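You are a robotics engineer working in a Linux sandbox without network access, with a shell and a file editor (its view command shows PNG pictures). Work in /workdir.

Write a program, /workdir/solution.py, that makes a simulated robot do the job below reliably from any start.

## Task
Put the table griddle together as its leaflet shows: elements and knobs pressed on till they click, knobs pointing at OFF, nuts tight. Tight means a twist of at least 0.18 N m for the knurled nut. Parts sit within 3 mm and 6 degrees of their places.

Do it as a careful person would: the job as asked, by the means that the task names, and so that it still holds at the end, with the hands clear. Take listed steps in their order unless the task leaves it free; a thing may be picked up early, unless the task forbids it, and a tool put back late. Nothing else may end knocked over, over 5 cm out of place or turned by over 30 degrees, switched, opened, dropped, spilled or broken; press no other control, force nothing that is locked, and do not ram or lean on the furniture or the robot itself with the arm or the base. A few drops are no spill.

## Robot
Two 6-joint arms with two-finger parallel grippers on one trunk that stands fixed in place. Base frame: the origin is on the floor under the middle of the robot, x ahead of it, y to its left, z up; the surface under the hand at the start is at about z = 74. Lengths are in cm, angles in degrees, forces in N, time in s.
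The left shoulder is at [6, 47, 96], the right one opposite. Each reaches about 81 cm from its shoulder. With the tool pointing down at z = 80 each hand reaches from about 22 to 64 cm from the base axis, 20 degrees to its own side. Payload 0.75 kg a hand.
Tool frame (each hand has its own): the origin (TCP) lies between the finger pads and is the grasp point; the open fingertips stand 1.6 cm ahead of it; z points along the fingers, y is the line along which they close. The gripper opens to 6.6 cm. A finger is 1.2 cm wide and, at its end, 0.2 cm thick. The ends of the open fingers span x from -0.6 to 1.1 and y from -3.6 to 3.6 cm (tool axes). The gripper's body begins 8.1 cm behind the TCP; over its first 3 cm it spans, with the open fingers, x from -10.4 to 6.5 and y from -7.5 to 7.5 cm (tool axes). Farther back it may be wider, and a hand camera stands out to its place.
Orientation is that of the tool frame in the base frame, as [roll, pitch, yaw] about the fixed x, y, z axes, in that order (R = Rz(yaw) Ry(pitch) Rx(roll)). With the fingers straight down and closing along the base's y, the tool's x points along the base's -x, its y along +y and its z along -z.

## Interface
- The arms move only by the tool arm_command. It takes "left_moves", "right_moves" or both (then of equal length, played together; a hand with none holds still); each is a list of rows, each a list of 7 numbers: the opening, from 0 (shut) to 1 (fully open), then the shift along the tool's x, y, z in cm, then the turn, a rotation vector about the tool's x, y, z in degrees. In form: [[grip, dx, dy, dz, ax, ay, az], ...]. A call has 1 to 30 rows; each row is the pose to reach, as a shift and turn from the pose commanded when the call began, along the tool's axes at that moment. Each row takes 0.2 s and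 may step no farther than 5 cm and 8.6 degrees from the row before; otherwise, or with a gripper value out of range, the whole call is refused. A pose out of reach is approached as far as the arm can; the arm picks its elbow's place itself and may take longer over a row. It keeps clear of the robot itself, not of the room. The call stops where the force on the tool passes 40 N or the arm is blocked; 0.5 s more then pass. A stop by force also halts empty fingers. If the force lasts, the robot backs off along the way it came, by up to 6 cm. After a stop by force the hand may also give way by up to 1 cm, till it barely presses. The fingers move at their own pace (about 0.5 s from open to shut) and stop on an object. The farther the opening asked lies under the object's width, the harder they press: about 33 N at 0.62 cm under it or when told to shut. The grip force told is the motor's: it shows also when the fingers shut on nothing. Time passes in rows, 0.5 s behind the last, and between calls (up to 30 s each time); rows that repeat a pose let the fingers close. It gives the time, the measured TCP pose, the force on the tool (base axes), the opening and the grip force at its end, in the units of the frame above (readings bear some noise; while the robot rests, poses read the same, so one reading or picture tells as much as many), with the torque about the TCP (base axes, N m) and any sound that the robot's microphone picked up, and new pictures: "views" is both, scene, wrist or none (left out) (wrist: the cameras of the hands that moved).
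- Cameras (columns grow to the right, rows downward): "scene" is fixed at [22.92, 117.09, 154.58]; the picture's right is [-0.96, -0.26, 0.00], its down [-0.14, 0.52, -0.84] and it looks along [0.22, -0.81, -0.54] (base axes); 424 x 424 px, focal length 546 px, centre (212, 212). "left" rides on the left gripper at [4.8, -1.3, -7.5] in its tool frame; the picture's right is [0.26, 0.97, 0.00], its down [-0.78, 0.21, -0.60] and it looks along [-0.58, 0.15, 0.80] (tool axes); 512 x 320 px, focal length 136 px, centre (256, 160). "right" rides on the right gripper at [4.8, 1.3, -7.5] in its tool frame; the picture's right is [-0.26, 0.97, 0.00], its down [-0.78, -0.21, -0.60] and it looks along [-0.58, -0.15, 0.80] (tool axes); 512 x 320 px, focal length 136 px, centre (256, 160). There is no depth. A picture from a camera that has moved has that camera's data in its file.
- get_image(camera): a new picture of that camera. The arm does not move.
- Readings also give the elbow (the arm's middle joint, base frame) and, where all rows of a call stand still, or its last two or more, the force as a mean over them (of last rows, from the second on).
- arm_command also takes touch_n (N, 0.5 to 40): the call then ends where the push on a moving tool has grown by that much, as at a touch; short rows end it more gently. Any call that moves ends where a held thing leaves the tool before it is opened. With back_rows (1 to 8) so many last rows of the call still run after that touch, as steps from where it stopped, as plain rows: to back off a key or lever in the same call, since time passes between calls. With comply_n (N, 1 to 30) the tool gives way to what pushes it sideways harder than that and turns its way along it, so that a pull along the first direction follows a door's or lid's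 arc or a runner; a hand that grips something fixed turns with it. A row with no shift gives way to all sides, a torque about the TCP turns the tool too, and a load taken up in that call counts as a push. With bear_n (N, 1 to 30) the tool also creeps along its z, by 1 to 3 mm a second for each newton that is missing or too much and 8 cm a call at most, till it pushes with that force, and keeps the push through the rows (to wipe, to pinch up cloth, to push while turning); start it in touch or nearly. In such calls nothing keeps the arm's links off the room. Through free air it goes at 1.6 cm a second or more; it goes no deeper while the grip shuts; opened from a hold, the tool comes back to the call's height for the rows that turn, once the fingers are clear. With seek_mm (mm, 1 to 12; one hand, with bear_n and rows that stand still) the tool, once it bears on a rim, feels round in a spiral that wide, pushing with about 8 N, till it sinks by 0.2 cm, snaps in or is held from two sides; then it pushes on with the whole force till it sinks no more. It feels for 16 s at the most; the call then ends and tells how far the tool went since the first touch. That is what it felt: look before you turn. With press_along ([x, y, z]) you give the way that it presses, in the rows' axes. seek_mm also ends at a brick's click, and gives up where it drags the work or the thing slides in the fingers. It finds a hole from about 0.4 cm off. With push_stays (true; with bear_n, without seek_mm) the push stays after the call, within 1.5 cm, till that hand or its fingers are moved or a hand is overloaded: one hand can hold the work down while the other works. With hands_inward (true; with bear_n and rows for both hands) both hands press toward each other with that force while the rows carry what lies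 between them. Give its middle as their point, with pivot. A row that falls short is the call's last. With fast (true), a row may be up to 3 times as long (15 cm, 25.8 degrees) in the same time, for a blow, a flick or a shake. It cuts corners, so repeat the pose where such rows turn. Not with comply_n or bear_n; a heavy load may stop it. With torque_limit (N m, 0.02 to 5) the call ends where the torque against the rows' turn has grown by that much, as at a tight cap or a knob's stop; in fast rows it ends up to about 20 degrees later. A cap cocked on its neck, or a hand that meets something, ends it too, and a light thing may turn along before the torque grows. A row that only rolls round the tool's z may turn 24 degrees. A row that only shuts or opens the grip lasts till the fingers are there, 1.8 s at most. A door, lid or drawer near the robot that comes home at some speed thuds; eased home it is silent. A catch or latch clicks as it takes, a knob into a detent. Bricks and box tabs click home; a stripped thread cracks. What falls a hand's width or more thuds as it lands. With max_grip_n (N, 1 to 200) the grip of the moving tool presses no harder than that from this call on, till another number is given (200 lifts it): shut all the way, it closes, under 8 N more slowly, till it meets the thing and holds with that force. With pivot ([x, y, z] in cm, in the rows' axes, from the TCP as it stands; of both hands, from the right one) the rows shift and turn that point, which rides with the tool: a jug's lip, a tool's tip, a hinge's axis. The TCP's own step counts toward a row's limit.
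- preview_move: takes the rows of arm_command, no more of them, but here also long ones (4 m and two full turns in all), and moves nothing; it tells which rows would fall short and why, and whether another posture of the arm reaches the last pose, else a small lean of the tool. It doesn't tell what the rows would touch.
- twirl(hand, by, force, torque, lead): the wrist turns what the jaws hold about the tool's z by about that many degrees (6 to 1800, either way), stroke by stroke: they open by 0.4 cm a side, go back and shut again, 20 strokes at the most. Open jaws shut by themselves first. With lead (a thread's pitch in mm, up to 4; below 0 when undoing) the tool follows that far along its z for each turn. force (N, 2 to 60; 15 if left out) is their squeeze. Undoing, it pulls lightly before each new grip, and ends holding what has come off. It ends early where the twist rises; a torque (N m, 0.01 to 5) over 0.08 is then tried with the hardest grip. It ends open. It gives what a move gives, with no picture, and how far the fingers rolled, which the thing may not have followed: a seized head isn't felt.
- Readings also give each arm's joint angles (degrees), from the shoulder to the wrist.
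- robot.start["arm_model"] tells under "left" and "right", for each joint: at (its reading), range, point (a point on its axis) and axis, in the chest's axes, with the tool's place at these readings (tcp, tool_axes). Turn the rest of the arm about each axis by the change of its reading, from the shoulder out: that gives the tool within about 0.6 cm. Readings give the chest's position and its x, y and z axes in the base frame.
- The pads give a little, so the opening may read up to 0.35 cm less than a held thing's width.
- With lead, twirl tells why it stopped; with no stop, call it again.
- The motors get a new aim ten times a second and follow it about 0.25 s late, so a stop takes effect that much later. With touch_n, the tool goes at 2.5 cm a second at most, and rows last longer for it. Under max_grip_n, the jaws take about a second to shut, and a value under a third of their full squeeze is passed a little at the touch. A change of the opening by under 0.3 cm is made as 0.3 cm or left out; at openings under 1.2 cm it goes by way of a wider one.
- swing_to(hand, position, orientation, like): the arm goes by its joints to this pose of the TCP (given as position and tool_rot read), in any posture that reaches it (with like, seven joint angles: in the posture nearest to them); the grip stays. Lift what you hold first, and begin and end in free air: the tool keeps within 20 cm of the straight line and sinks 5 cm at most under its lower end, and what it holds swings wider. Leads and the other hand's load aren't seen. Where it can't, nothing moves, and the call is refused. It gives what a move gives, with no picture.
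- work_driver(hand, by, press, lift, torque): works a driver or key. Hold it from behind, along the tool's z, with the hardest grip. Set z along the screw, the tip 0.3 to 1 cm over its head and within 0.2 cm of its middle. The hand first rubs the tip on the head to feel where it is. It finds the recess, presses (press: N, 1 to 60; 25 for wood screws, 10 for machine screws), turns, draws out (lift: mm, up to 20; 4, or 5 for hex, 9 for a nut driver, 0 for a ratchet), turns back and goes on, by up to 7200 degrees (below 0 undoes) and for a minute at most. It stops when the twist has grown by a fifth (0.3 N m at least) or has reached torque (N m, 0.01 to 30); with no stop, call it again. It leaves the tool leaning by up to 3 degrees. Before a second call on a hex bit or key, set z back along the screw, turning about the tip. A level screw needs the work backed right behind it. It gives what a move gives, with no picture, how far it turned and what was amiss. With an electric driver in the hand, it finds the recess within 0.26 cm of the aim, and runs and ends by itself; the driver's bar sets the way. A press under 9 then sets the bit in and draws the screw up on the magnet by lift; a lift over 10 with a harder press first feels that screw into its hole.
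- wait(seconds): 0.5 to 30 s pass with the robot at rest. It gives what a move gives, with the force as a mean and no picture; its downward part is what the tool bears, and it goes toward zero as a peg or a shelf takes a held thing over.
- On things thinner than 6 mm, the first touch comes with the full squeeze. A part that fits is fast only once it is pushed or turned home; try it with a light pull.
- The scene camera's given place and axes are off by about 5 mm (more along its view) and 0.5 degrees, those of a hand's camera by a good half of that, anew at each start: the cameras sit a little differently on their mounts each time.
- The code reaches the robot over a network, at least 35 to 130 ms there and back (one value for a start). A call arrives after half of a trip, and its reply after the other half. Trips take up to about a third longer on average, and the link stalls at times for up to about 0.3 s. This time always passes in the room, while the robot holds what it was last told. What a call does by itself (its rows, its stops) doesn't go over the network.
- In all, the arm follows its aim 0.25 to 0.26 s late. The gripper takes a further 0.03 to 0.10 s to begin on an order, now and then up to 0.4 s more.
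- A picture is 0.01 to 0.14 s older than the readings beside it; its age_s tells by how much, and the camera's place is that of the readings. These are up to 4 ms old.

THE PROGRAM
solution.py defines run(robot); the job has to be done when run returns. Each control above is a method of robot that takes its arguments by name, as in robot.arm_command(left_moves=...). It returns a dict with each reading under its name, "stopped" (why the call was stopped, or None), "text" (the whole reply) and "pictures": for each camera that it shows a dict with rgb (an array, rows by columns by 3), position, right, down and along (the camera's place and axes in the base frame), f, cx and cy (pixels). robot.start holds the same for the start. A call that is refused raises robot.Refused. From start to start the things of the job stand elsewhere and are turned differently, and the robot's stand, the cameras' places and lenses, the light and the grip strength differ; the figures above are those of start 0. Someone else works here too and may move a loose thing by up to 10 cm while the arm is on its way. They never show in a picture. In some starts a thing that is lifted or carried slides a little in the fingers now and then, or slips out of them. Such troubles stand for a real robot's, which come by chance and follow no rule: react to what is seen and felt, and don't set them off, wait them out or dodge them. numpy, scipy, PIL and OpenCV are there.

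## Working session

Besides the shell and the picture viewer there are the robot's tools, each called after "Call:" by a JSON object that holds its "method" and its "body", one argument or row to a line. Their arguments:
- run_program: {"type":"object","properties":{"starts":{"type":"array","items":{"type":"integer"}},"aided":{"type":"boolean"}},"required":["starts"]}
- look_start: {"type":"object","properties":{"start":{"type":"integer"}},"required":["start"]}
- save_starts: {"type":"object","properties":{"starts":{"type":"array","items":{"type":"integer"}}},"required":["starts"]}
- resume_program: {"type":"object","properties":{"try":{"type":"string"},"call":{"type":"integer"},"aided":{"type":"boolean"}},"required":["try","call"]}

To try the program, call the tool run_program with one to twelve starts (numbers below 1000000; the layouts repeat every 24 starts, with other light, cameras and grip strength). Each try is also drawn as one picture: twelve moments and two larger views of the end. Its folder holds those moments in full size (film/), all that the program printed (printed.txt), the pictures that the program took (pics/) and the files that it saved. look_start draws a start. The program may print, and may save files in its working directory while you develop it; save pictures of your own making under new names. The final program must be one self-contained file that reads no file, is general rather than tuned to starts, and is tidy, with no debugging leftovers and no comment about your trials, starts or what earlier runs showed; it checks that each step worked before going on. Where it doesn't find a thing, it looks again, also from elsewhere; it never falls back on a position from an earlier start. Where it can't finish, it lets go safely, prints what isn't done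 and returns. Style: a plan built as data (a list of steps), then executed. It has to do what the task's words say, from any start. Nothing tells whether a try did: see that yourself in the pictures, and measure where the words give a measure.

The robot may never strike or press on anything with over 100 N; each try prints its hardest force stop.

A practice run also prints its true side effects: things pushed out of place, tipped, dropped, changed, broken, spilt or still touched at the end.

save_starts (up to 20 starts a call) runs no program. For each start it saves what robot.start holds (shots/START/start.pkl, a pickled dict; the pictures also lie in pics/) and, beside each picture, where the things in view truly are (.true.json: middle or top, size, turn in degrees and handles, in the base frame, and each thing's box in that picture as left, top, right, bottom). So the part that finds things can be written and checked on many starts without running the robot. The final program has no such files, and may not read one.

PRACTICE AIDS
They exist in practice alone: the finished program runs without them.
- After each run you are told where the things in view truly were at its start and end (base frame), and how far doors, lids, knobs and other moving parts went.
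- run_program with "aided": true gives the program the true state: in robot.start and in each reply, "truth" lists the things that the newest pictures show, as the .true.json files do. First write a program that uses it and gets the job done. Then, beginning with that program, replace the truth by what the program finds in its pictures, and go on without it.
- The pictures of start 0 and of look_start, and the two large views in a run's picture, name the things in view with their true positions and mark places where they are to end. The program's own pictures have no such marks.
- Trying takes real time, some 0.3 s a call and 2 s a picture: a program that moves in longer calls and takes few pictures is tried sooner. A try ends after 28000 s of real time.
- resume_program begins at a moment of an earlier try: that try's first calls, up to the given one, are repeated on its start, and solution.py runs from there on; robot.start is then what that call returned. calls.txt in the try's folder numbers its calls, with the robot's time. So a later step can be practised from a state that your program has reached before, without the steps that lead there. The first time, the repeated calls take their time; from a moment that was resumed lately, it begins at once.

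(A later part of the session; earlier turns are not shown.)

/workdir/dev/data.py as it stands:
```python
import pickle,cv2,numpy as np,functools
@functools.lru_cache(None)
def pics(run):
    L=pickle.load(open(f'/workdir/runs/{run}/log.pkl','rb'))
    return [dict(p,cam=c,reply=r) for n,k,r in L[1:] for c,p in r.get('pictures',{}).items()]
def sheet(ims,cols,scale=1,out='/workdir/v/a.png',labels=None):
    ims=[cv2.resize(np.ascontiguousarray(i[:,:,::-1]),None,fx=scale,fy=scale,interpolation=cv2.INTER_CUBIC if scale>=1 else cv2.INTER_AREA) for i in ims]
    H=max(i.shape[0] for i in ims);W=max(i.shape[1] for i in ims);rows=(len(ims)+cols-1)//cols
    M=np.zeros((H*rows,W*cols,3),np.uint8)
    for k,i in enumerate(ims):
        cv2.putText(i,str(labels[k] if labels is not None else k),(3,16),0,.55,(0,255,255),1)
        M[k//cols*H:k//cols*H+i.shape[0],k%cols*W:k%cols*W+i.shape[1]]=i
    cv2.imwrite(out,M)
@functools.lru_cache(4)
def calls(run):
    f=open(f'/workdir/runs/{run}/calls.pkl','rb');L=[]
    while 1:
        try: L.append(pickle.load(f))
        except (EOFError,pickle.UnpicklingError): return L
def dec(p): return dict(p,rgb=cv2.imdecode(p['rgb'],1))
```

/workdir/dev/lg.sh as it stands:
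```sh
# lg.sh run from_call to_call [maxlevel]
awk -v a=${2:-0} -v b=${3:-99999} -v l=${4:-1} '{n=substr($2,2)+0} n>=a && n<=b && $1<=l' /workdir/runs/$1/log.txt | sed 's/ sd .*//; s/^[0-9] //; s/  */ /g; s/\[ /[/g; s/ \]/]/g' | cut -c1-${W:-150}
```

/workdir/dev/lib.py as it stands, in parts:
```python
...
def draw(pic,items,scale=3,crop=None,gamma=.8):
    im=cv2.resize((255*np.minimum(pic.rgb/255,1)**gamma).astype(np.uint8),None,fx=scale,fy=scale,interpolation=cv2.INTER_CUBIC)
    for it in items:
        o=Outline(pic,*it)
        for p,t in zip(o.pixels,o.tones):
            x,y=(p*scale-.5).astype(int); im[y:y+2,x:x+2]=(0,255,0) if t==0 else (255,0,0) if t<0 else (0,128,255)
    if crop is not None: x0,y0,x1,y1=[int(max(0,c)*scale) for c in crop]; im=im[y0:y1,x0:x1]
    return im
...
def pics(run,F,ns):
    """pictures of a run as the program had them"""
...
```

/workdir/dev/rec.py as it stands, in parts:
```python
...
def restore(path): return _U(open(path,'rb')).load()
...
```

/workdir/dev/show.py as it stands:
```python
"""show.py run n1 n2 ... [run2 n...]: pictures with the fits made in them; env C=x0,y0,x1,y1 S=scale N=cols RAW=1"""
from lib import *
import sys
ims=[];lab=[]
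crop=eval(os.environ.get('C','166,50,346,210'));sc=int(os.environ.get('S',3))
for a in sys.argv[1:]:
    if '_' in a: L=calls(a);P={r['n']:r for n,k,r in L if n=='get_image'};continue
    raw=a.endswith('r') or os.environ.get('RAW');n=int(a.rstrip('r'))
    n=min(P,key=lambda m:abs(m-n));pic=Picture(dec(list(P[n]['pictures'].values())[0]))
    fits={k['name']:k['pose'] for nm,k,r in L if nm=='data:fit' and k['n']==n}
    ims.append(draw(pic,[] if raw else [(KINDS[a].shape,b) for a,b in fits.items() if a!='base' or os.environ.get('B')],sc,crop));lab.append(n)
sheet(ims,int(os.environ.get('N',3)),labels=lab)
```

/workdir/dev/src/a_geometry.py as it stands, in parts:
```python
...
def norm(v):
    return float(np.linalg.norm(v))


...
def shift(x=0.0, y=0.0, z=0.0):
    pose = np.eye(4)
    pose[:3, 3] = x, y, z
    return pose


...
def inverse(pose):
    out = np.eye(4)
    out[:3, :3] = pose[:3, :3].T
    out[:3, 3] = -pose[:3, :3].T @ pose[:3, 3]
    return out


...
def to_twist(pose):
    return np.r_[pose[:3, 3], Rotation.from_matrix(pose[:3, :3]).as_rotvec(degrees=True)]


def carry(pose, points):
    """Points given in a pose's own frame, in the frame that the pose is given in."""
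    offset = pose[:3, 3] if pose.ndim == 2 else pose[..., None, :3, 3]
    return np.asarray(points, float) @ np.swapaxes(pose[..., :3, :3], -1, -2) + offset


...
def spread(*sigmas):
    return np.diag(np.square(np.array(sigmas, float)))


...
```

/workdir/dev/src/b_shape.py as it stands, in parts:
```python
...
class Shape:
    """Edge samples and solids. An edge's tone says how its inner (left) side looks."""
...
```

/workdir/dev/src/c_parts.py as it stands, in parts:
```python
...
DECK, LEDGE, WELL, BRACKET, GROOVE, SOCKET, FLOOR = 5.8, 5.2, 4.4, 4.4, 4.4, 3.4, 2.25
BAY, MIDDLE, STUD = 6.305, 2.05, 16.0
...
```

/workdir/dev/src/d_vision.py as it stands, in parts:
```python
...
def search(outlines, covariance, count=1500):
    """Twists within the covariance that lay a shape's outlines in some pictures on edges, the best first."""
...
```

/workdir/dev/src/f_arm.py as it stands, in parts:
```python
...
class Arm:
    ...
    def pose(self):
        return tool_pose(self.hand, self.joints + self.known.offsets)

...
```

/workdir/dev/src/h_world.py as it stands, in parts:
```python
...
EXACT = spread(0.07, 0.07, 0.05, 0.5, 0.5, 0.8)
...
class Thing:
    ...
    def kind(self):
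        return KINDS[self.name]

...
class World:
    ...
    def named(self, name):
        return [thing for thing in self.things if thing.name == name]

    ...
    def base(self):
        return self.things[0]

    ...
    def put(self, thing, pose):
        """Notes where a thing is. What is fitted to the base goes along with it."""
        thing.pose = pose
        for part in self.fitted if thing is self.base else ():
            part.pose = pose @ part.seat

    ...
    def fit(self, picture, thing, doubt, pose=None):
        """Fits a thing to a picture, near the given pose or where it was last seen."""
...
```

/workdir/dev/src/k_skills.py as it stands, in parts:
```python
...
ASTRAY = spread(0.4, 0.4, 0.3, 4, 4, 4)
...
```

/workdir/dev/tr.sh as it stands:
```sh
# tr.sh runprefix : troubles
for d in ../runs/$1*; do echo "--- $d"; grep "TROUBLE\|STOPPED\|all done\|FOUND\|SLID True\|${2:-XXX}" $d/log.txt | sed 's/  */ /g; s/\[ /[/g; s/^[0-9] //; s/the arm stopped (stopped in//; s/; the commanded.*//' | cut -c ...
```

View /workdir/v/a.png

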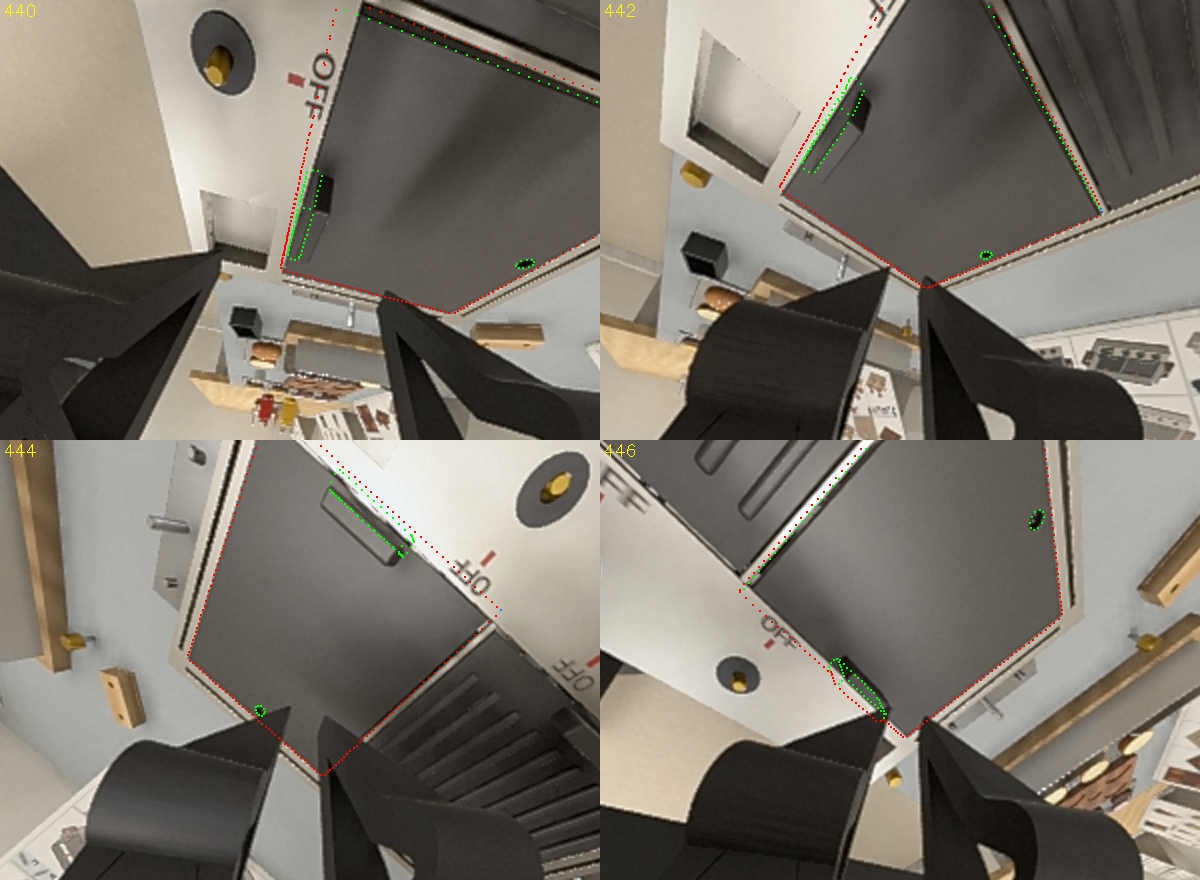

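```bash
cd /workdir/dev; cat > t4.py <<'EOF'
from lib import *
import re,sys
LOGLEVEL=0
MARG=[0.12]
_h=Shape.hides
def hides(s,eye,points,margin=-0.015,reach=1.0): return _h(s,eye,points,MARG[0] if margin==0.12 else margin,reach)
Shape.hides=hides
def cases(run,pat):
    out=[]
    for l in open(f'/workdir/runs/{run}/log.txt'):
        m=re.match(r'0 \[(\d+) \d+s\] CHECK (.*?) seated',l)
        if m and re.search(pat,m[2]): out.append((int(m[1]),m[2]))
    return out
SEAT={'ribbed plate':shift(-6.33, MIDDLE, LEDGE),'flat plate':shift(6.33, MIDDLE, LEDGE)}
for run in sys.argv[1:]:
    C=cases(run,'plate')
    if not C: continue
    L=calls(run);F=restore(f'/workdir/runs/{run}/state_1.pkl')[0];W=F.world;W.phantoms=[]
    P=pics(run,F,[n for n,_ in C])
    for n,name in C:
        k=[k for nm,k,r in L if nm=='data:fit' and k['n']==n and k['name']=='base'][-1]
        p=P[n];base=Thing('base',p.pose@k['pose']);d=base.pose@inverse(k['cam']@k['expected'])
        W.things=[base]+[Thing(a,d@b) for a,b in k['others'] if a!=name]
        th=Thing(name,base.pose@SEAT[name],posture=None);pts=th.kind.shape.samples[:,:3];s=f'{run[4:]} {n} {name[:4]}'
        for MARG[0] in (0.12,-0.1,-0.3):
            a,b=W.fit(p,th,EXACT),W.fit(p,th,ASTRAY);o=inverse(th.pose)@p.pose@b.pose
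            g=carry(o,pts)-pts;g[:,2]*=np.where(g[:,2]>0,.6,.4)
            s+=f' | {a.quality:.2f} {b.quality:.2f} {np.linalg.norm(g,axis=1).max():.2f}'
        print(s,to_twist(o))
EOF
python t4.py 031_start53 031_start54 026_start44 038_start80 031_start56 > /tmp/a.txt & python t4.py 038_start74 038_start76 038_start77 038_start78 038_start79 038_start81 038_start83 037_start9 > /tmp/b.txt; wait; cat /tmp/a.txt /tmp/b.txt
```

```text
start53 442 ribb | 0.59 0.63 0.40 | 0.72 0.74 0.15 | 0.72 0.74 0.15 [-0.11 -0.06  0.11 -0.2  -0.01  0.02]
start53 444 ribb | 0.74 0.66 0.34 | 0.72 0.75 0.24 | 0.72 0.75 0.24 [-0.07  0.09  0.11 -1.64  0.11  0.11]
start53 465 flat | 0.62 0.75 0.48 | 0.76 0.76 0.09 | 0.79 0.79 0.10 [-0.05 -0.04  0.08 -0.01 -0.13 -0.09]
start53 467 flat | 0.58 0.74 0.39 | 0.80 0.80 0.16 | 0.82 0.79 0.10 [-0.05  0.03  0.05 -0.25 -0.58  0.02]
start53 469 flat | 0.76 0.81 0.37 | 0.84 0.85 0.15 | 0.84 0.85 0.15 [ 0.   -0.05  0.17 -0.5   0.16 -0.03]
start53 471 flat | 0.76 0.81 0.32 | 0.79 0.79 0.12 | 0.81 0.82 0.15 [-0.05  0.03  0.13 -0.76 -0.11 -0.07]
start53 497 flat | 0.57 0.65 0.82 | 0.66 0.72 0.64 | 0.66 0.72 0.64 [ 0.05 -0.07  0.66  2.65 -0.95 -0.09]
start53 499 flat | 0.69 0.80 0.67 | 0.51 0.81 0.67 | 0.51 0.81 0.67 [-0.07  0.42  0.59  2.29  0.18 -0.02]
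start53 501 flat | 0.71 0.81 0.59 | 0.50 0.80 0.59 | 0.50 0.80 0.59 [ 0.04  0.41  0.38  2.31 -0.94 -0.03]
start53 503 flat | 0.77 0.77 0.52 | 0.71 0.78 0.76 | 0.71 0.78 0.76 [-0.08  0.47  0.62  1.72  1.42 -0.28]
start53 527 flat | 0.76 0.80 0.32 | 0.74 0.75 0.19 | 0.74 0.75 0.17 [ 0.1   0.05  0.07 -0.41  0.55  0.14]
start54 360 ribb | 0.58 0.60 0.56 | 0.76 0.76 0.13 | 0.76 0.77 0.14 [-0.11 -0.02  0.07  0.03 -0.27 -0.05]
start54 380 flat | 0.52 0.63 0.77 | 0.58 0.67 0.41 | 0.57 0.66 0.43 [ 0.03 -0.    0.28  3.57 -0.45  0.  ]
start54 382 flat | 0.49 0.69 0.42 | 0.45 0.66 0.73 | 0.64 0.74 0.80 [-0.38  0.24  0.7   2.53  0.81  0.83]
start54 384 flat | 0.57 0.71 0.40 | 0.71 0.74 0.56 | 0.71 0.74 0.56 [-0.24 -0.03  0.46  1.52 -1.81 -0.07]
start54 386 flat | 0.64 0.68 0.38 | 0.67 0.79 0.59 | 0.58 0.77 0.43 [-0.07  0.1   0.38  2.51  0.22  0.56]
start54 414 flat | 0.73 0.78 0.45 | 0.80 0.81 0.17 | 0.80 0.81 0.17 [ 0.11 -0.06  0.13 -0.4  -0.21 -0.05]
start54 416 flat | 0.79 0.81 0.08 | 0.76 0.77 0.21 | 0.76 0.77 0.21 [ 0.02  0.02  0.15 -0.99 -0.86 -0.43]
start44 309 ribb | 0.68 0.67 0.19 | 0.79 0.80 0.18 | 0.79 0.80 0.18 [-0.12 -0.05  0.13 -0.23 -0.28 -0.08]
start44 333 flat | 0.56 0.63 1.14 | 0.65 0.75 0.46 | 0.67 0.75 0.46 [-0.2  -0.08  0.39 -0.42  2.46  0.14]
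start44 335 flat | 0.67 0.80 0.66 | 0.77 0.82 0.32 | 0.78 0.82 0.37 [-0.25 -0.08  0.39  0.1   0.5  -0.08]
start44 337 flat | 0.63 0.79 0.34 | 0.72 0.78 0.59 | 0.72 0.78 0.59 [-0.14 -0.05  0.54 -2.13  1.72 -0.16]
start44 339 flat | 0.75 0.84 0.22 | 0.77 0.80 0.27 | 0.80 0.80 0.27 [-0.16 -0.05  0.28 -0.3   0.5   0.04]
start44 362 flat | 0.73 0.77 0.46 | 0.84 0.85 0.17 | 0.84 0.85 0.17 [ 0.12 -0.06  0.1   0.23  0.28 -0.03]
start44 364 flat | 0.85 0.88 0.14 | 0.87 0.88 0.16 | 0.87 0.88 0.16 [ 0.06 -0.02  0.17 -0.47 -0.25 -0.06]
start80 413 ribb | 0.65 0.71 0.43 | 0.78 0.80 0.18 | 0.78 0.80 0.18 [-0.13 -0.03  0.12 -0.46 -0.2   0.01]
start80 415 ribb | 0.71 0.70 0.61 | 0.70 0.73 0.22 | 0.70 0.75 0.25 [-0.13  0.03  0.1  -0.11 -1.8  -0.18]
start80 440 flat | 0.67 0.76 0.76 | 0.81 0.81 0.11 | 0.81 0.81 0.13 [-0.08 -0.05  0.08  0.19 -0.31 -0.02]
start80 442 flat | 0.65 0.75 0.62 | 0.78 0.78 0.10 | 0.81 0.81 0.12 [-0.02 -0.04  0.06  0.5  -0.68 -0.01]
start80 444 flat | 0.65 0.73 0.36 | 0.74 0.78 0.59 | 0.74 0.78 0.59 [-0.21 -0.    0.62  1.19  0.88  0.74]
start80 446 flat | 0.69 0.78 0.19 | 0.76 0.77 0.13 | 0.73 0.77 0.14 [-0.03 -0.    0.16 -0.61  0.05  0.09]
start56 382 ribb | 0.70 0.73 0.38 | 0.76 0.79 0.22 | 0.76 0.79 0.22 [-0.14  0.06  0.12 -0.94 -0.12  0.02]
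start56 403 flat | 0.67 0.73 0.33 | 0.83 0.82 0.10 | 0.83 0.83 0.13 [-0.08 -0.05  0.09  0.17 -0.36 -0.08]
start56 405 flat | 0.72 0.82 0.54 | 0.80 0.81 0.15 | 0.84 0.85 0.18 [-0.09 -0.07  0.17 -0.08 -0.28 -0.05]
start56 407 flat | 0.73 0.77 0.29 | 0.80 0.75 0.17 | 0.80 0.75 0.51 [-0.12  0.05  0.19  1.75 -2.67  1.16]
start56 409 flat | 0.69 0.86 0.24 | 0.77 0.78 0.28 | 0.76 0.82 0.20 [-0.08 -0.02  0.19 -0.57 -0.25 -0.09]
start56 435 flat | 0.58 0.67 0.65 | 0.62 0.67 0.70 | 0.62 0.67 0.70 [0.09 0.03 0.36 5.67 1.68 0.89]
start56 437 flat | 0.73 0.83 0.36 | 0.81 0.84 0.37 | 0.81 0.84 0.37 [ 0.    0.15  0.27  2.1  -0.82 -0.28]
start74 391 ribb | 0.62 0.74 0.53 | 0.79 0.80 0.15 | 0.79 0.80 0.15 [-0.11 -0.05  0.14 -0.29 -0.11  0.08]
start74 393 ribb | 0.70 0.68 0.14 | 0.72 0.77 0.24 | 0.72 0.77 0.24 [-0.07  0.04  0.15 -1.35  0.89  0.45]
start74 419 flat | 0.70 0.77 0.63 | 0.72 0.72 0.09 | 0.74 0.74 0.18 [-0.11 -0.04  0.13 -0.59 -0.02 -0.14]
start74 421 flat | 0.63 0.77 0.24 | 0.74 0.73 0.11 | 0.78 0.79 0.23 [-0.09  0.07  0.09 -1.04 -0.47 -0.42]
start76 473 ribb | 0.67 0.80 0.19 | 0.78 0.80 0.15 | 0.78 0.80 0.15 [-0.08 -0.04  0.13 -0.55  0.2   0.11]
start76 497 flat | 0.65 0.64 0.15 | 0.74 0.74 0.08 | 0.77 0.77 0.12 [-0.09 -0.03  0.08 -0.   -0.39  0.02]
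start77 361 ribb | 0.64 0.77 0.17 | 0.79 0.80 0.16 | 0.79 0.80 0.16 [-0.11 -0.04  0.13 -0.23 -0.16  0.01]
start77 384 flat | 0.58 0.77 0.46 | 0.74 0.75 0.08 | 0.74 0.75 0.11 [-0.07 -0.02  0.08 -0.24 -0.12 -0.07]
start77 386 flat | 0.70 0.82 0.26 | 0.77 0.78 0.12 | 0.79 0.80 0.13 [-0.05  0.06  0.07 -0.52 -0.32  0.24]
start78 358 ribb | 0.68 0.76 0.41 | 0.78 0.79 0.15 | 0.78 0.79 0.15 [-0.12 -0.04  0.12 -0.27 -0.05  0.02]
start78 360 ribb | 0.64 0.72 0.24 | 0.70 0.75 0.25 | 0.70 0.75 0.25 [-0.07  0.04  0.17 -1.48  0.73  0.23]
start78 383 flat | 0.71 0.76 0.21 | 0.75 0.76 0.13 | 0.78 0.78 0.10 [-0.04 -0.05  0.06  0.3  -0.35 -0.04]
start79 488 ribb | 0.73 0.71 0.48 | 0.80 0.80 0.14 | 0.80 0.80 0.14 [-0.11 -0.03  0.1  -0.11 -0.21  0.  ]
start79 513 flat | 0.60 0.76 0.55 | 0.77 0.78 0.09 | 0.81 0.81 0.13 [-0.07 -0.05  0.1   0.03 -0.31 -0.06]
start79 515 flat | 0.75 0.82 0.14 | 0.82 0.83 0.13 | 0.81 0.83 0.13 [-0.05 -0.06  0.12 -0.34 -0.06  0.  ]
start81 350 ribb | 0.71 0.75 0.49 | 0.79 0.82 0.18 | 0.79 0.82 0.18 [-0.11 -0.07  0.16 -0.23 -0.11 -0.01]
start81 352 ribb | 0.67 0.75 0.11 | 0.68 0.77 0.23 | 0.68 0.77 0.23 [-0.09  0.01  0.21 -1.01 -0.24  0.02]
start81 384 flat | 0.71 0.78 0.55 | 0.81 0.81 0.07 | 0.82 0.83 0.13 [-0.09 -0.04  0.08  0.21 -0.28  0.04]
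start81 386 flat | 0.54 0.64 0.26 | 0.76 0.76 0.41 | 0.82 0.82 0.19 [-0.08 -0.02  0.16 -0.52 -0.33 -0.26]
start83 435 ribb | 0.68 0.72 0.56 | 0.78 0.79 0.16 | 0.78 0.79 0.16 [-0.12 -0.04  0.11 -0.32 -0.08 -0.03]
start83 437 ribb | 0.68 0.76 0.25 | 0.77 0.80 0.17 | 0.77 0.80 0.17 [-0.07 -0.04  0.17 -0.51  0.19 -0.07]
start83 464 flat | 0.73 0.86 0.13 | 0.86 0.86 0.12 | 0.86 0.86 0.12 [ 0.04 -0.03  0.16 -0.17 -0.09 -0.06]
start9 629 ribb | 0.73 0.80 0.15 | 0.74 0.80 0.19 | 0.74 0.80 0.19 [ 0.01 -0.03  0.2  -0.7  -0.29 -0.1 ]
start9 677 flat | 0.64 0.77 0.76 | 0.77 0.80 0.13 | 0.77 0.78 0.11 [-0.08 -0.03  0.07 -0.04 -0.21  0.04]
start9 679 flat | 0.62 0.68 0.74 | 0.75 0.82 0.13 | 0.73 0.75 0.32 [-0.08  0.06  0.28  1.38  0.58  0.25]
start9 681 flat | 0.67 0.67 0.19 | 0.75 0.76 0.15 | 0.75 0.76 0.15 [ 0.01 -0.02  0.15 -0.72 -0.17  0.03]
start9 683 flat | 0.73 0.77 0.15 | 0.74 0.73 0.58 | 0.75 0.77 0.15 [-0.08 -0.05  0.12 -0.07 -0.42 -0.  ]
```

```bash
cd /workdir/dev; grep -h "CHECK" ../runs/03[1-58]*/log.txt | awk '{k=$5" "$6; if($6=="seated")k=$5; n[k]++; if($NF=="False")f[k]++} END{for(k in n)print k,n[k],f[k]}'; grep -H "CHECK.*guard" ../runs/03[48]*/log.txt | sed 's/  */ /g; s/\[ /[/g; s/..\/runs\///; s/\/log.txt:0//' | cut -c1-170 | tail -40
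```

```text
knurled nut 58 2
lock pin 67 10
ribbed plate 43 19
heating element 62 
ceramic rest 78 18
long guard 31 7
short guard 56 1
side handle 64 16
knob 84 
grease cup 33 7
flat plate 68 44
034_start75 [868 1626s] CHECK short guard seated 0.82 astray 0.83 share 0.69 [-0.03 -0.03 0.35] [-0.51 0.23 -0.16] True
034_start75 [906 1705s] CHECK short guard seated 0.8 astray 0.81 share 0.69 [-0.01 -0.07 0.26] [0.69 0.79 -0.02] True
034_start75 [939 1801s] CHECK long guard seated 0.55 astray 0.62 share 0.53 [0.24 -0.17 0.63] [-2.31 5.33 -0.6 ] True
034_start82 [823 1521s] CHECK short guard seated 0.81 astray 0.82 share 0.69 [0.01 -0.04 0.13] [-0.71 -1.67 0.13] True
034_start82 [845 1569s] CHECK short guard seated 0.71 astray 0.73 share 0.69 [0.02 -0.07 0.31] [0.2 1.45 -0.24] True
034_start82 [874 1645s] CHECK long guard seated 0.36 astray 0.47 share 0.5 [0. 1. 0.84] [-2.12 -0.15 0.6 ] False
034_start82 [878 1652s] CHECK long guard seated 0.79 astray 0.57 share 0.22 [0.07 1.29 1.34] [-3.54 1.12 0.14] False
034_start86 [782 1520s] CHECK short guard seated 0.83 astray 0.89 share 0.69 [-0.13 0.09 0.49] [1.62 -0.89 0.47] True
034_start86 [805 1576s] CHECK short guard seated 0.77 astray 0.78 share 0.7 [0.02 -0.07 0.11] [-0.94 -1.23 0.16] True
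034_start86 [842 1695s] CHECK long guard seated 0.69 astray 0.72 share 0.54 [-0.01 -0.06 0.24] [1.75 -1.5 -0.04] True
034_start89 [801 1463s] CHECK short guard seated 0.75 astray 0.79 share 0.69 [-0.07 -0.36 0.18] [-6.27 -1.43 -0.03] True
034_start89 [823 1514s] CHECK short guard seated 0.78 astray 0.78 share 0.69 [0.11 0.02 0.26] [-0.5 1.29 -0.01] True
034_start89 [844 1556s] CHECK long guard seated 0.55 astray 0.56 share 0.5 [-0.05 -0.11 0.04] [1.5 -0.14 -0.1 ] True
038_start74 [735 1346s] CHECK short guard seated 0.78 astray 0.78 share 0.69 [0.14 0.07 0.17] [0.86 -1.26 -0.47] True
038_start74 [757 1396s] CHECK short guard seated 0.78 astray 0.79 share 0.7 [-0.08 -0.01 0.21] [-0.04 0.37 -0.22] True
038_start74 [778 1441s] CHECK long guard seated 0.82 astray 0.89 share 0.59 [0.01 -0.14 0.3 ] [5.72 0.12 -0.15] True
038_start76 [836 1529s] CHECK short guard seated 0.69 astray 0.74 share 0.69 [-0.34 0.09 0.54] [-1.09 -6.9 1.02] True
038_start76 [858 1578s] CHECK short guard seated 0.67 astray 0.73 share 0.69 [0.14 0.01 0.53] [-0.29 3.37 -0.08] True
038_start76 [883 1638s] CHECK long guard seated 0.4 astray 0.51 share 0.5 [0.2 -0.04 -0.07] [-1.58 5.91 0.8 ] True
038_start77 [701 1301s] CHECK short guard seated 0.71 astray 0.75 share 0.69 [0.32 -0.01 0.41] [0.58 1.71 -0.66] True
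038_start77 [722 1350s] CHECK short guard seated 0.69 astray 0.71 share 0.69 [0.11 -0. 0.43] [-0.85 2.31 -0.06] True
038_start77 [744 1396s] CHECK long guard seated 0.5 astray 0.5 share 0.5 [0.1 0.05 0.12] [-0.68 2.39 -0.25] True
038_start78 [712 1330s] CHECK short guard seated 0.7 astray 0.71 share 0.53 [0.01 0.04 0.22] [0.11 2.25 -0.48] True
038_start78 [733 1377s] CHECK short guard seated 0.71 astray 0.72 share 0.7 [0.11 -0.03 0.09] [-0.25 -0.43 0.08] True
038_start78 [757 1428s] CHECK long guard seated 0.55 astray 0.52 share 0.68 [-0.22 -0.12 0.13] [1.87 1.71 -0.15] True
038_start79 [860 1640s] CHECK short guard seated 0.75 astray 0.77 share 0.7 [1.25 0.2 0.31] [3.23 0.65 0.54] False
038_start79 [881 1690s] CHECK short guard seated 0.8 astray 0.83 share 0.7 [0.05 -0.06 -0.07] [-0.63 -0.79 0.18] True
038_start79 [902 1734s] CHECK long guard seated 0.42 astray 0.61 share 0.5 [0.15 0.59 0.69] [-4.95 2.89 -0.55] False
038_start79 [906 1740s] CHECK long guard seated 0.72 astray 0.67 share 0.25 [0.29 0.72 1.25] [-5.35 4.99 -0.23] False
038_start79 [908 1747s] CHECK long guard seated 0.93 astray 0.66 share 0.37 [0.32 0.98 1.67] [-4.17 4.53 -0.47] False
038_start81 [701 1316s] CHECK short guard seated 0.84 astray 0.83 share 0.69 [0.14 0.01 0.01] [0.13 0.23 -0.03] True
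038_start81 [723 1365s] CHECK short guard seated 0.7 astray 0.72 share 0.7 [-0.02 -0.03 0.18] [-0.71 -0.71 -0.02] True
038_start81 [744 1408s] CHECK long guard seated 0.83 astray 0.88 share 0.57 [-0.12 -0.15 0.23] [3.47 -1.98 0.25] True
038_start83 [816 1539s] CHECK short guard seated 0.73 astray 0.79 share 0.69 [-0.26 0.03 -0.4 ] [-2.88 -0.29 -0.27] True
038_start83 [838 1592s] CHECK short guard seated 0.62 astray 0.64 share 0.7 [0.02 -0.02 0.47] [-0.71 -0.21 -0.02] True
038_start83 [859 1636s] CHECK long guard seated 0.43 astray 0.45 share 0.51 [0.09 0.08 0.06] [-1.21 2.11 -1.43] True
```

```bash
cd /workdir/dev; grep -n "== step 1[789]\|== step 20" ../runs/038_start76/log.txt; W=170 sh lg.sh 038_start76 $(grep "== step 18" ../runs/038_start76/log.txt | sed 's/.*\[\([0-9]*\) .*/\1/') $(grep "== step 19" ../runs/038_start76/log.txt | sed 's/.*\[\([0-9]*\) .*/\1/') 2
```

```text
683:0 [836 1529s] == step 17 cpu 116.26
701:0 [858 1578s] == step 18 cpu 117.68
723:0 [883 1638s] == step 19 cpu 119.21
743:0 [904 1677s] == step 20 cpu 120.64
[858 1578s] measure base q 0.77 share 0.07 surprise 0.8 [-0.01 -0. -0.1 0.51 -0.64 0.11]
[858 1578s] CHECK short guard seated 0.67 astray 0.73 share 0.69 [0.14 0.01 0.53] [-0.29 3.37 -0.08] True
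[858 1578s] == step 18 cpu 117.68
[858 1578s] choose 0.11 [(0.1, 'right')]
[858 1578s] pick long guard right [54.18 -35.78 74.6] lean 0.0 skew None opening 1.57 [14.94 39.4 80.69 -3.8 58.42 28.37]
[860 1582s] measure long guard q 0.72 share 0.5 surprise 1.53 [-0.74 -0.06 0.02 -0.25 0.09 1.03]
[862 1584s] measure long guard q 0.69 share 0.5 surprise 1.24 [-0.07 -0.05 -0.04 -0.33 0.22 -0.04]
[864 1588s] gripped 0.23 of 0.27 [0.11 -0.01 0.03 0.06 0.04 0.1]
[866 1590s] measure long guard q 0.84 share 0.24 surprise 2.94 [-0.08 -0. 0.11 0.28 0.85 -0.18]
[868 1596s] measure long guard q 0.82 share 0.24 surprise 4.6 [-0.2 0.07 0.16 0.46 2.23 -0.18]
[868 1596s] measure base q 0.77 share 0.09 surprise 1.06 [0.08 0.12 -0. -0.12 -0.26 -0.09]
[870 1605s] weave 0 [-0.95 -0.11 1.19] [-0.5 1.2 2.6]
[871 1609s] slid 0 [1.03 0.06 0.87] [7. 7.7 -0.6]
[872 1612s] slot 0 [0.1 -0.12 0.46] [-9.4 -8.7 8.4]
[874 1621s] weave 1 [-1.25 -0.1 0.82] [-0.6 0.7 2.5]
[875 1625s] slid 1 [1.09 0.02 0.84] [-6.1 -7.8 -1.7]
[876 1628s] slot 1 [0.54 0.08 0.41] [6.1 8.9 4.]
[878 1633s] slot end [0.53 0.12 0.39] [-2.6 -2.7 7.1]
[883 1638s] measure base q 0.76 share 0.1 surprise 0.48 [0.02 0.04 0.04 -0.2 0.46 -0.79]
[883 1638s] CHECK long guard seated 0.4 astray 0.51 share 0.5 [0.2 -0.04 -0.07] [-1.58 5.91 0.8] True
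[883 1638s] == step 19 cpu 119.21
[883 1638s] choose 0.07 [(0.3, 'right')]
[883 1638s] pick grease cup right [51.98 -18.85 74.] lean 0.0 skew None opening 6.5 [33.18 50.93 65.58 -3.8 62. 74.37]
```

```bash
cd /workdir/dev; C=0,0,512,320 S=1 N=3 python show.py 038_start76 860 866 868 883 1046 1053 038_start79 902 906 908; python - <<'EOF'
import cv2
a=cv2.imread('/workdir/v/a.png');print(a.shape)
EOF
grep -h "slot end" ../runs/03[1-58]*/log.txt | sed 's/.*slot end *\[//; s/\].*//' | awk '{printf "%s/%s ", $1,$3}'
```

```text
(960, 1536, 3)
0.03/0.14 0.1/-0.06 -0.15/-0.03 0.08/0.11 0.06/0.07 -0.06/-0.02 -0.04/0.35 0.04/0.03 0.12/-0.09 -0.05/0.15 -0.05/0.11 -0.13/-0.05 0.04/0.04 -0.06/0.06 0.43/0.09 0.39/0.37 0.22/0.68 -0.41/0.45 0.1/-0.27 0./-0.03 -0.57/0.03 0.41/-0.14 -0.05/0.1 -0.21/0.1 0.04/-0.2 0.23/0.43 -0.14/0.04 1.06/-0.13 -0.09/0.03 -0.12/0.04 0.01/-0.14 0.12/0. -0.45/-0.07 0.05/0.04 -0.04/-0.05 0.35/0.52 0.5/0.4 -0.01/0.01 -0.28/-0.11 0.02/0.54 -0.11/0.14 0.21/0.68 0.12/0.05 0.13/-0.03 -0.33/0.04 0.07/-0.16 0.17/-0.02 -0.43/-0.07 -0.12/0.14 -0.14/0.12 -0.12/0.14 -0.03/0.02 0.47/0.48 -0.24/0.04 0.44/0.2 -0.04/-0.02 -0.12/-0.06 0.05/0.46 -0.15/0.03 -0.5/0.05 -0.08/0.13 -0.05/0.09 -0.37/0.18 0.08/0.07 -0.03/0.02 0.47/0.02 0.27/0.23 0.09/-0.17 0.53/0.39 -0./0.05 0.15/0.02 -0.43/0.16 0.06/0.11 -0.05/0.14 0.15/0.22 -0.03/0.32 -0.11/0.14 -0.16/0. -0./0.03 -0.01/0.08 0.32/0.11 0.06/-0.03 -0.05/0.01 -0.43/0.07 
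```

View /workdir/v/a.png

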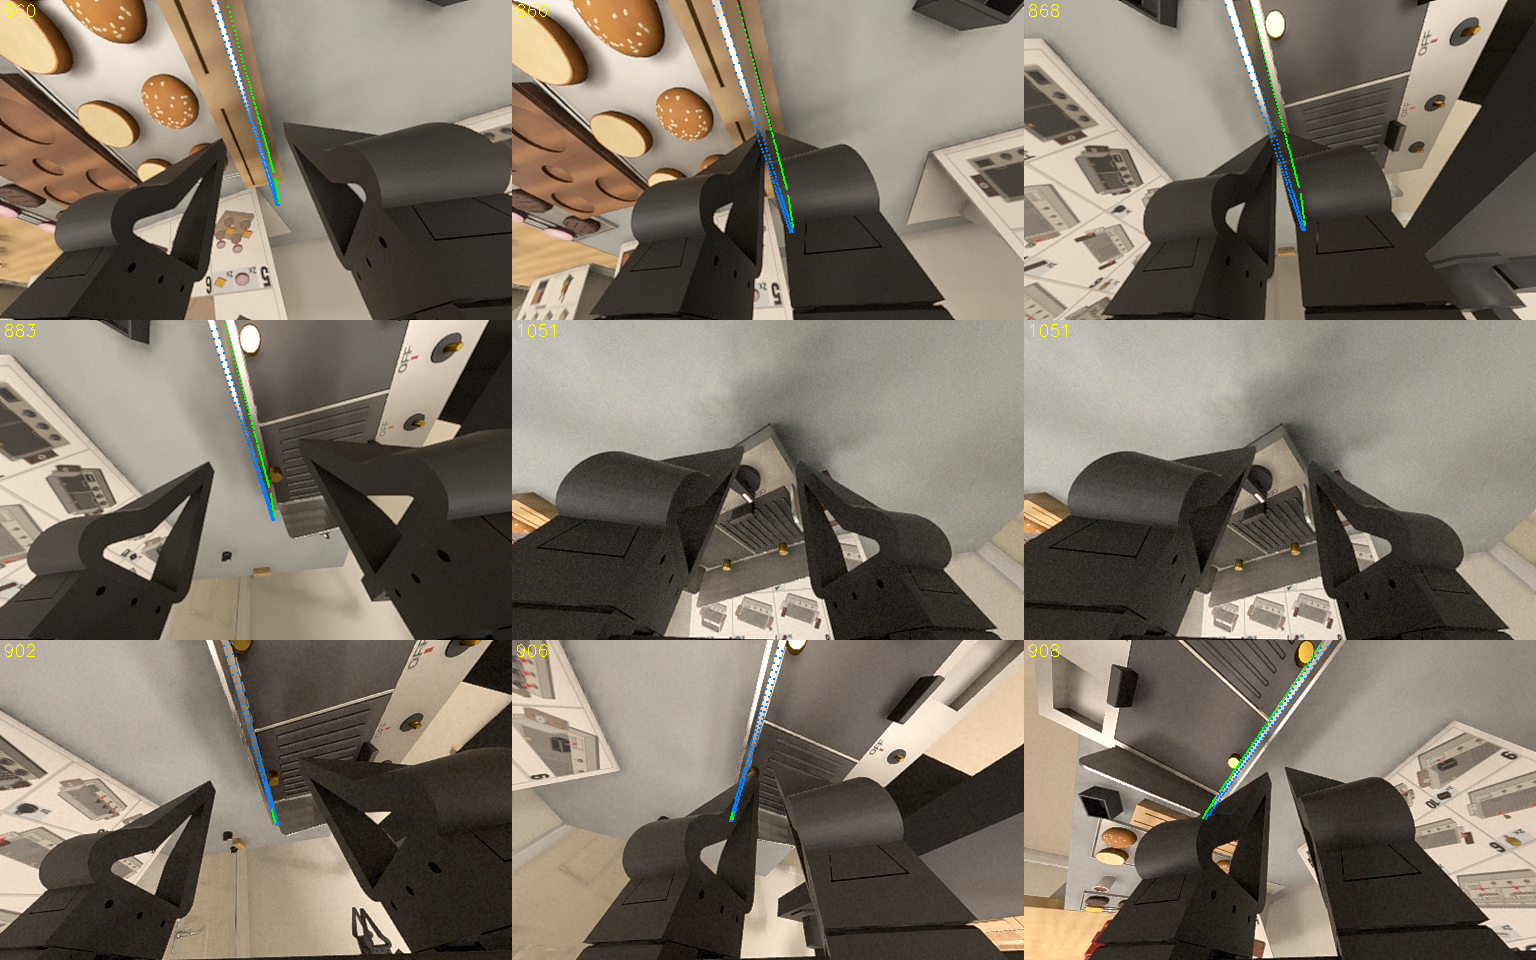

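```bash
cd /workdir/dev; W=190 sh lg.sh 038_start76 790 845 2 | grep -v "weave\|slid\|slot\|measure base" | head -50; ls ../runs/038_start76; grep -i "rack\|guard" ../runs/038_start76/*.txt | grep -v "^../runs/038_start76/log" | head
```

```text
[793 1410s] CHECK knurled nut seated 0.82 astray 0.74 share 0.87 [0.05 0.11 0.07] [2.36 2.28 0.03] True
[793 1410s] == step 16 cpu 96.05
[793 1410s] choose 0.07 [(2.0, 'right'), (1.9, 'right')]
[793 1410s] pick short guard right [35.32 -26.93 74.6] lean 24.0 skew None opening 1.57 [28.86 30.37 101.84 9.48 67.51 26.15]
[796 1414s] measure short guard q 0.21 share 0.69 surprise 3.2 [-0.23 1.43 -0.03 0.04 -0.01 -11.92]
[796 1414s] TROUBLE the short guard is not seen where it should be
[800 1421s] candidates rack [(0.46, 51.6, -36.6), (0.37, 58.2, -38.3), (0.41, 53.8, -37.1), (0.39, 49.1, -35.9), (0.4, 62.4, -39.1), (0.24, 51.7, -40.1), (0.27, 50.2, -40.8)]
[800 1421s] candidates rack [(0.17, 40.1, -21.7), (0.17, 36.8, -22.1), (0.1, 27.8, -22.2), (0.08, 25.0, -16.0), (0.16, 42.5, -22.3), (0.09, 25.0, -20.0), (0.06, 40.3, -16.2)]
[800 1421s] candidates rack [(0.14, 38.2, -22.3), (0.17, 40.6, -23.7), (0.15, 44.2, -20.8), (0.16, 43.0, -21.8), (0.15, 40.3, -21.0), (0.12, 41.6, -21.5), (0.14, 38.4, -15.5)]
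[800 1421s] candidates rack [(0.14, 36.5, -23.0), (0.14, 38.7, -22.6), (0.16, 31.5, -23.3), (0.15, 43.3, -22.2), (0.15, 25.4, -15.2), (0.21, 39.1, -19.4), (0.07, 43.9, -11.4)]
[806 1443s] examine [(0.56, 51.6, -36.7, 77.4, 0), (0.52, 51.4, -36.6, 76.9, 4), (0.57, 53.8, -37.3, 77.4, 0), (0.5, 53.3, -37.1, 76.9, 3), (0.53, 49.3, -36.2, 77.4, 0), (0.52, 49.0, -36.0, 
[806 1443s] FOUND rack [53.79 -37.33 74.26] 0.13 
[806 1443s] choose 0.07 [(1.9, 'right'), (1.9, 'right')]
[806 1443s] pick short guard right [45.93 -36.99 74.6] lean 24.0 skew None opening 1.57 [11.18 40.05 83.22 5.66 77.6 21.07]
[808 1451s] measure short guard q 0.65 share 0.71 surprise 4.56 [-0.86 -0.15 -0.16 -0.78 -0.01 -0.31]
[810 1454s] measure short guard q 0.53 share 0.69 surprise 1.24 [0.12 0.07 0.01 -0.1 0.03 0.01]
[812 1459s] gripped 0.2 of 0.27 [-0.09 -0.05 0. 0.2 0.02 0.27]
[814 1461s] SLID True 0.7 0.85 3.49 [1.56 0.01 0.58 0.1 -2.29 0.04]
[814 1461s] measure short guard q 0.85 share 0.55 surprise 3.49 [-1.81 -0.03 0.23 -0.15 0.43 -0.1]
[817 1470s] measure short guard q 0.84 share 0.56 surprise 1.12 [0.05 -0.01 -0.03 -0.11 -0.94 -0.08]
[836 1529s] CHECK short guard seated 0.69 astray 0.74 share 0.69 [-0.34 0.09 0.54] [-1.09 -6.9 1.02] True
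[836 1529s] == step 17 cpu 116.26
[836 1529s] choose 0.04 [(0.2, 'right')]
[836 1529s] pick short guard right [60.86 -40.78 74.6] lean 6.0 skew None opening 1.57 [9.17 46.45 67.21 -6.3 59.29 23.69]
[839 1537s] measure short guard q 0.74 share 0.6 surprise 3.97 [-2.3 -0.01 -0.08 -0.29 0.01 0.78]
[841 1539s] measure short guard q 0.65 share 0.71 surprise 2.9 [-0.41 0.01 0.12 0.16 -0.22 0.15]
[843 1544s] gripped 0.2 of 0.27 [-0.1 -0.03 0.04 -0.09 -0.12 -0.12]
[845 1546s] measure short guard q 0.74 share 0.45 surprise 2.7 [0.04 0.03 0.1 0.26 -0.17 0.13]
calls.pkl
calls.txt
film
film.png
log.txt
pics
printed.txt
solution.py
state_1.pkl
state_10.pkl
state_11.pkl
state_12.pkl
state_13.pkl
state_14.pkl
state_15.pkl
state_16.pkl
state_17.pkl
state_18.pkl
state_19.pkl
state_2.pkl
state_20.pkl
state_21.pkl
state_22.pkl
state_23.pkl
state_24.pkl
state_3.pkl
state_4.pkl
state_5.pkl
state_6.pkl
state_7.pkl
state_8.pkl
state_9.pkl
../runs/038_start76/printed.txt:Trying again: the short guard is not seen where it should be
```

```bash
cd /workdir/dev; C=56,0,456,220 S=2 N=2 python show.py 038_start76 798 800 802 804 806
```

```text
(no output)
```

View /workdir/v/a.png

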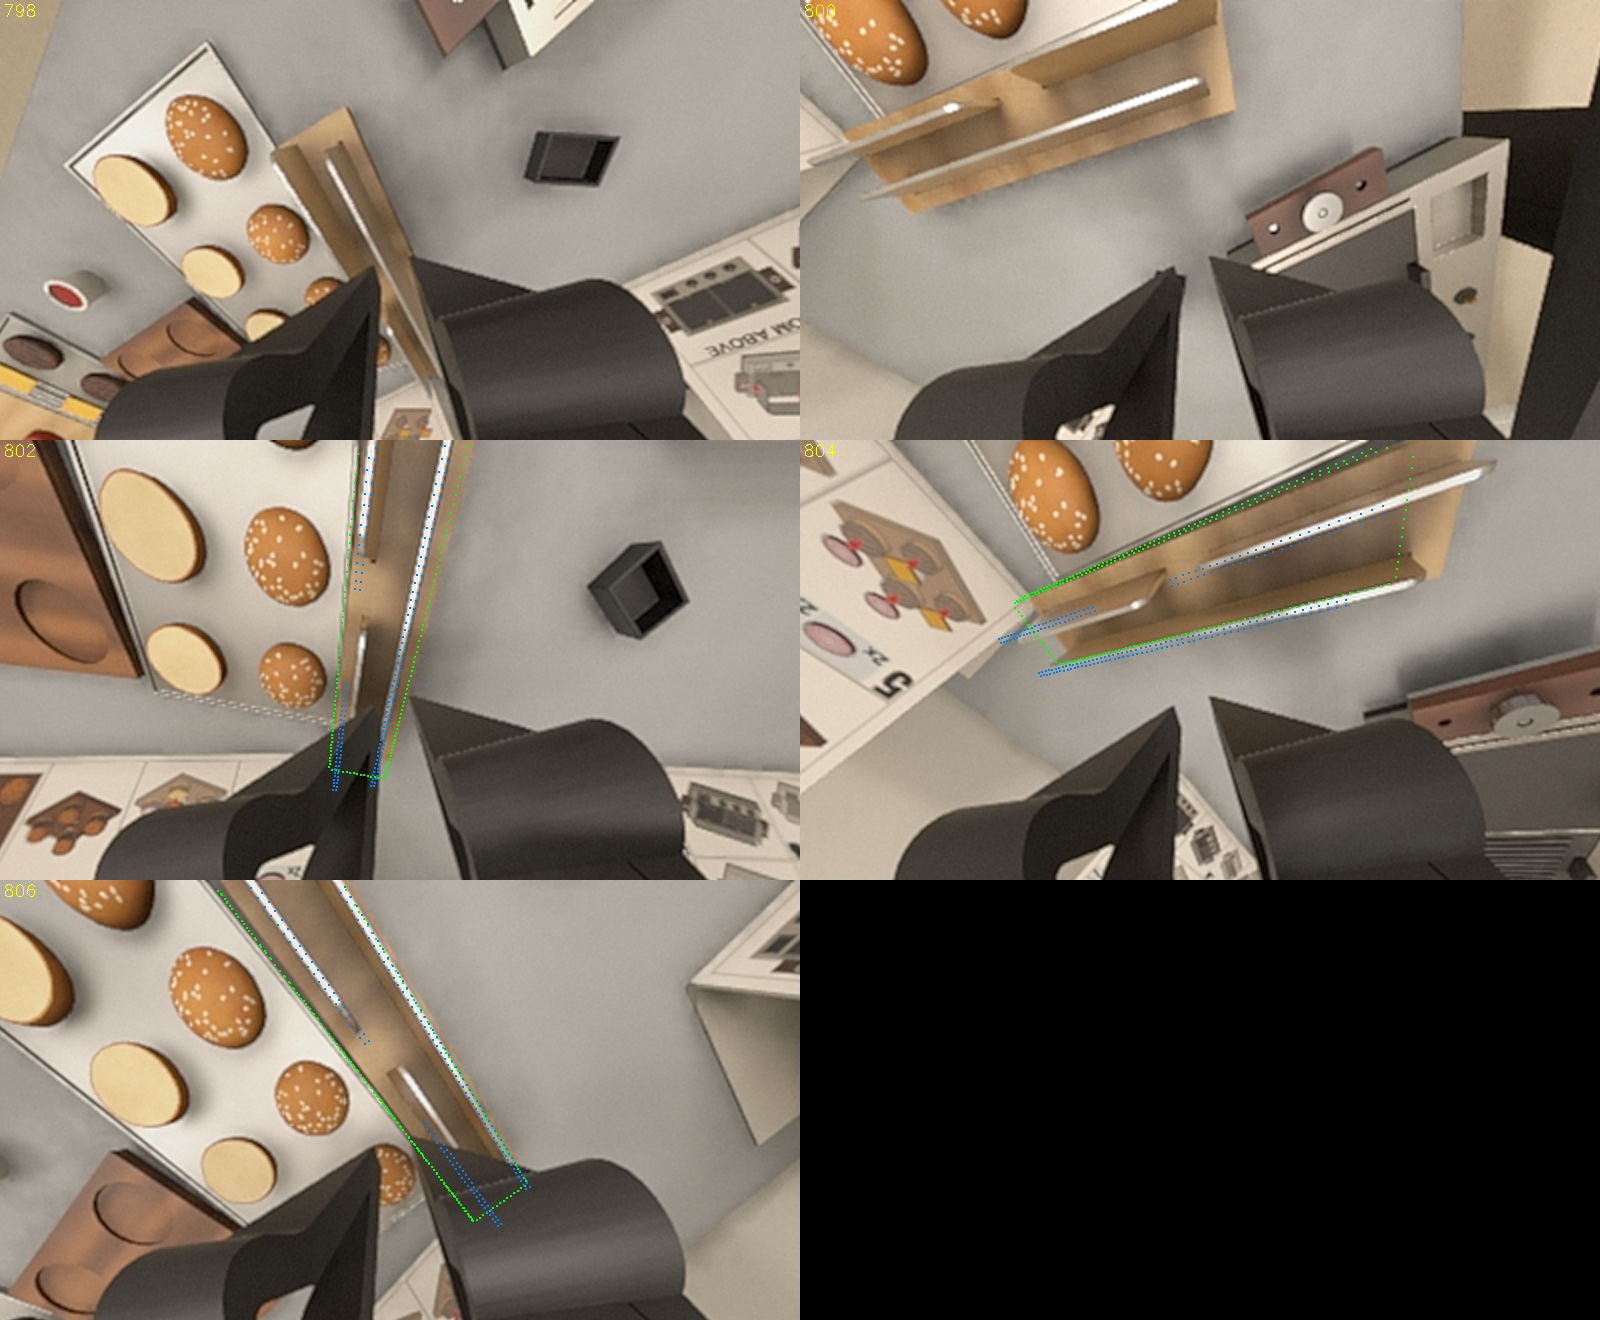

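```bash
cd /workdir/dev; cat > t5.py <<'EOF'
from lib import *
import sys
LOGLEVEL=0
ims=[];lab=[]
for run in sys.argv[1:]:
    L=calls(run);F,_,n0=restore(f'/workdir/runs/{run}/state_19.pkl');W=F.world;W.phantoms=[]
    K={k['n']:k for nm,k,r in L if nm=='data:fit' and k['n']>n0 and k['name']=='base' and k['q']>.5}
    P=pics(run,F,list(K));R=[]
    for n,p in P.items():
        W.put(W.base,p.pose@K[n]['pose']);g=W.named('long guard')[0]
        eye=carry(inverse(g.pose),p.pose[:3,3]);a=W.fit(p,g,EXACT);b=W.fit(p,g,spread(1.2,.05,.4,3,2.5,.2))
        if a.share>.4 and abs(eye[1])>6:
            print(run,n,eye,f'{a.share:.2f} {a.quality:.2f} {b.quality:.2f}',to_twist(inverse(g.pose)@p.pose@b.pose));R.append((a.share,n,draw(p,[(g.kind.shape,b.pose)],2,(56,0,456,260))))
    for _,n,im in sorted(R,key=lambda r:-r[0])[:2]: ims.append(im);lab.append(n)
sheet(ims,2,labels=lab)
EOF
python t5.py 038_start76 038_start77 038_start79
```

```text
038_start76 948 [ 1.99 21.05 14.7 ] 0.45 0.36 0.52 [ 0.94 -0.    0.59 -2.53  3.28  0.  ]
038_start76 1006 [14.44 21.72 15.44] 0.48 0.22 0.65 [-0.85 -0.    0.95 -4.53  2.17  0.  ]
038_start76 1010 [16.96 23.53 12.95] 0.46 0.21 0.79 [-0.   -0.    1.01 -9.01  3.3   0.01]
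038_start76 1011 [-16.74  23.38  13.21] 0.47 0.14 0.53 [-2.06 -0.01  0.75  0.24  3.77 -0.02]
038_start76 1051 [16.23 22.78 13.59] 0.53 0.21 0.55 [-2.1   0.    0.77  0.2   3.63 -0.02]
038_start77 807 [ 5.03 20.77 13.85] 0.55 0.51 0.53 [ 0.   -0.    0.01 -4.85 -0.11  0.  ]
038_start77 832 [16.26 22.73 13.94] 0.49 0.59 0.60 [ 0.24  0.    0.1  -3.19 -0.15 -0.  ]
038_start77 875 [15.65 21.69 14.73] 0.51 0.69 0.72 [ 1.   -0.    0.41 -2.91  0.18 -0.  ]
038_start79 1055 [16.92 23.34 13.74] 0.49 0.56 0.57 [ 0.09  0.    0.   -2.72 -0.22 -0.  ]
038_start79 1056 [-17.1   23.74  13.58] 0.47 0.55 0.60 [-0.34 -0.    0.18 -4.34 -0.18 -0.  ]
038_start79 1101 [16.2  22.5  14.11] 0.53 0.56 0.60 [ 0.49  0.   -0.01 -5.43 -0.01  0.  ]
```

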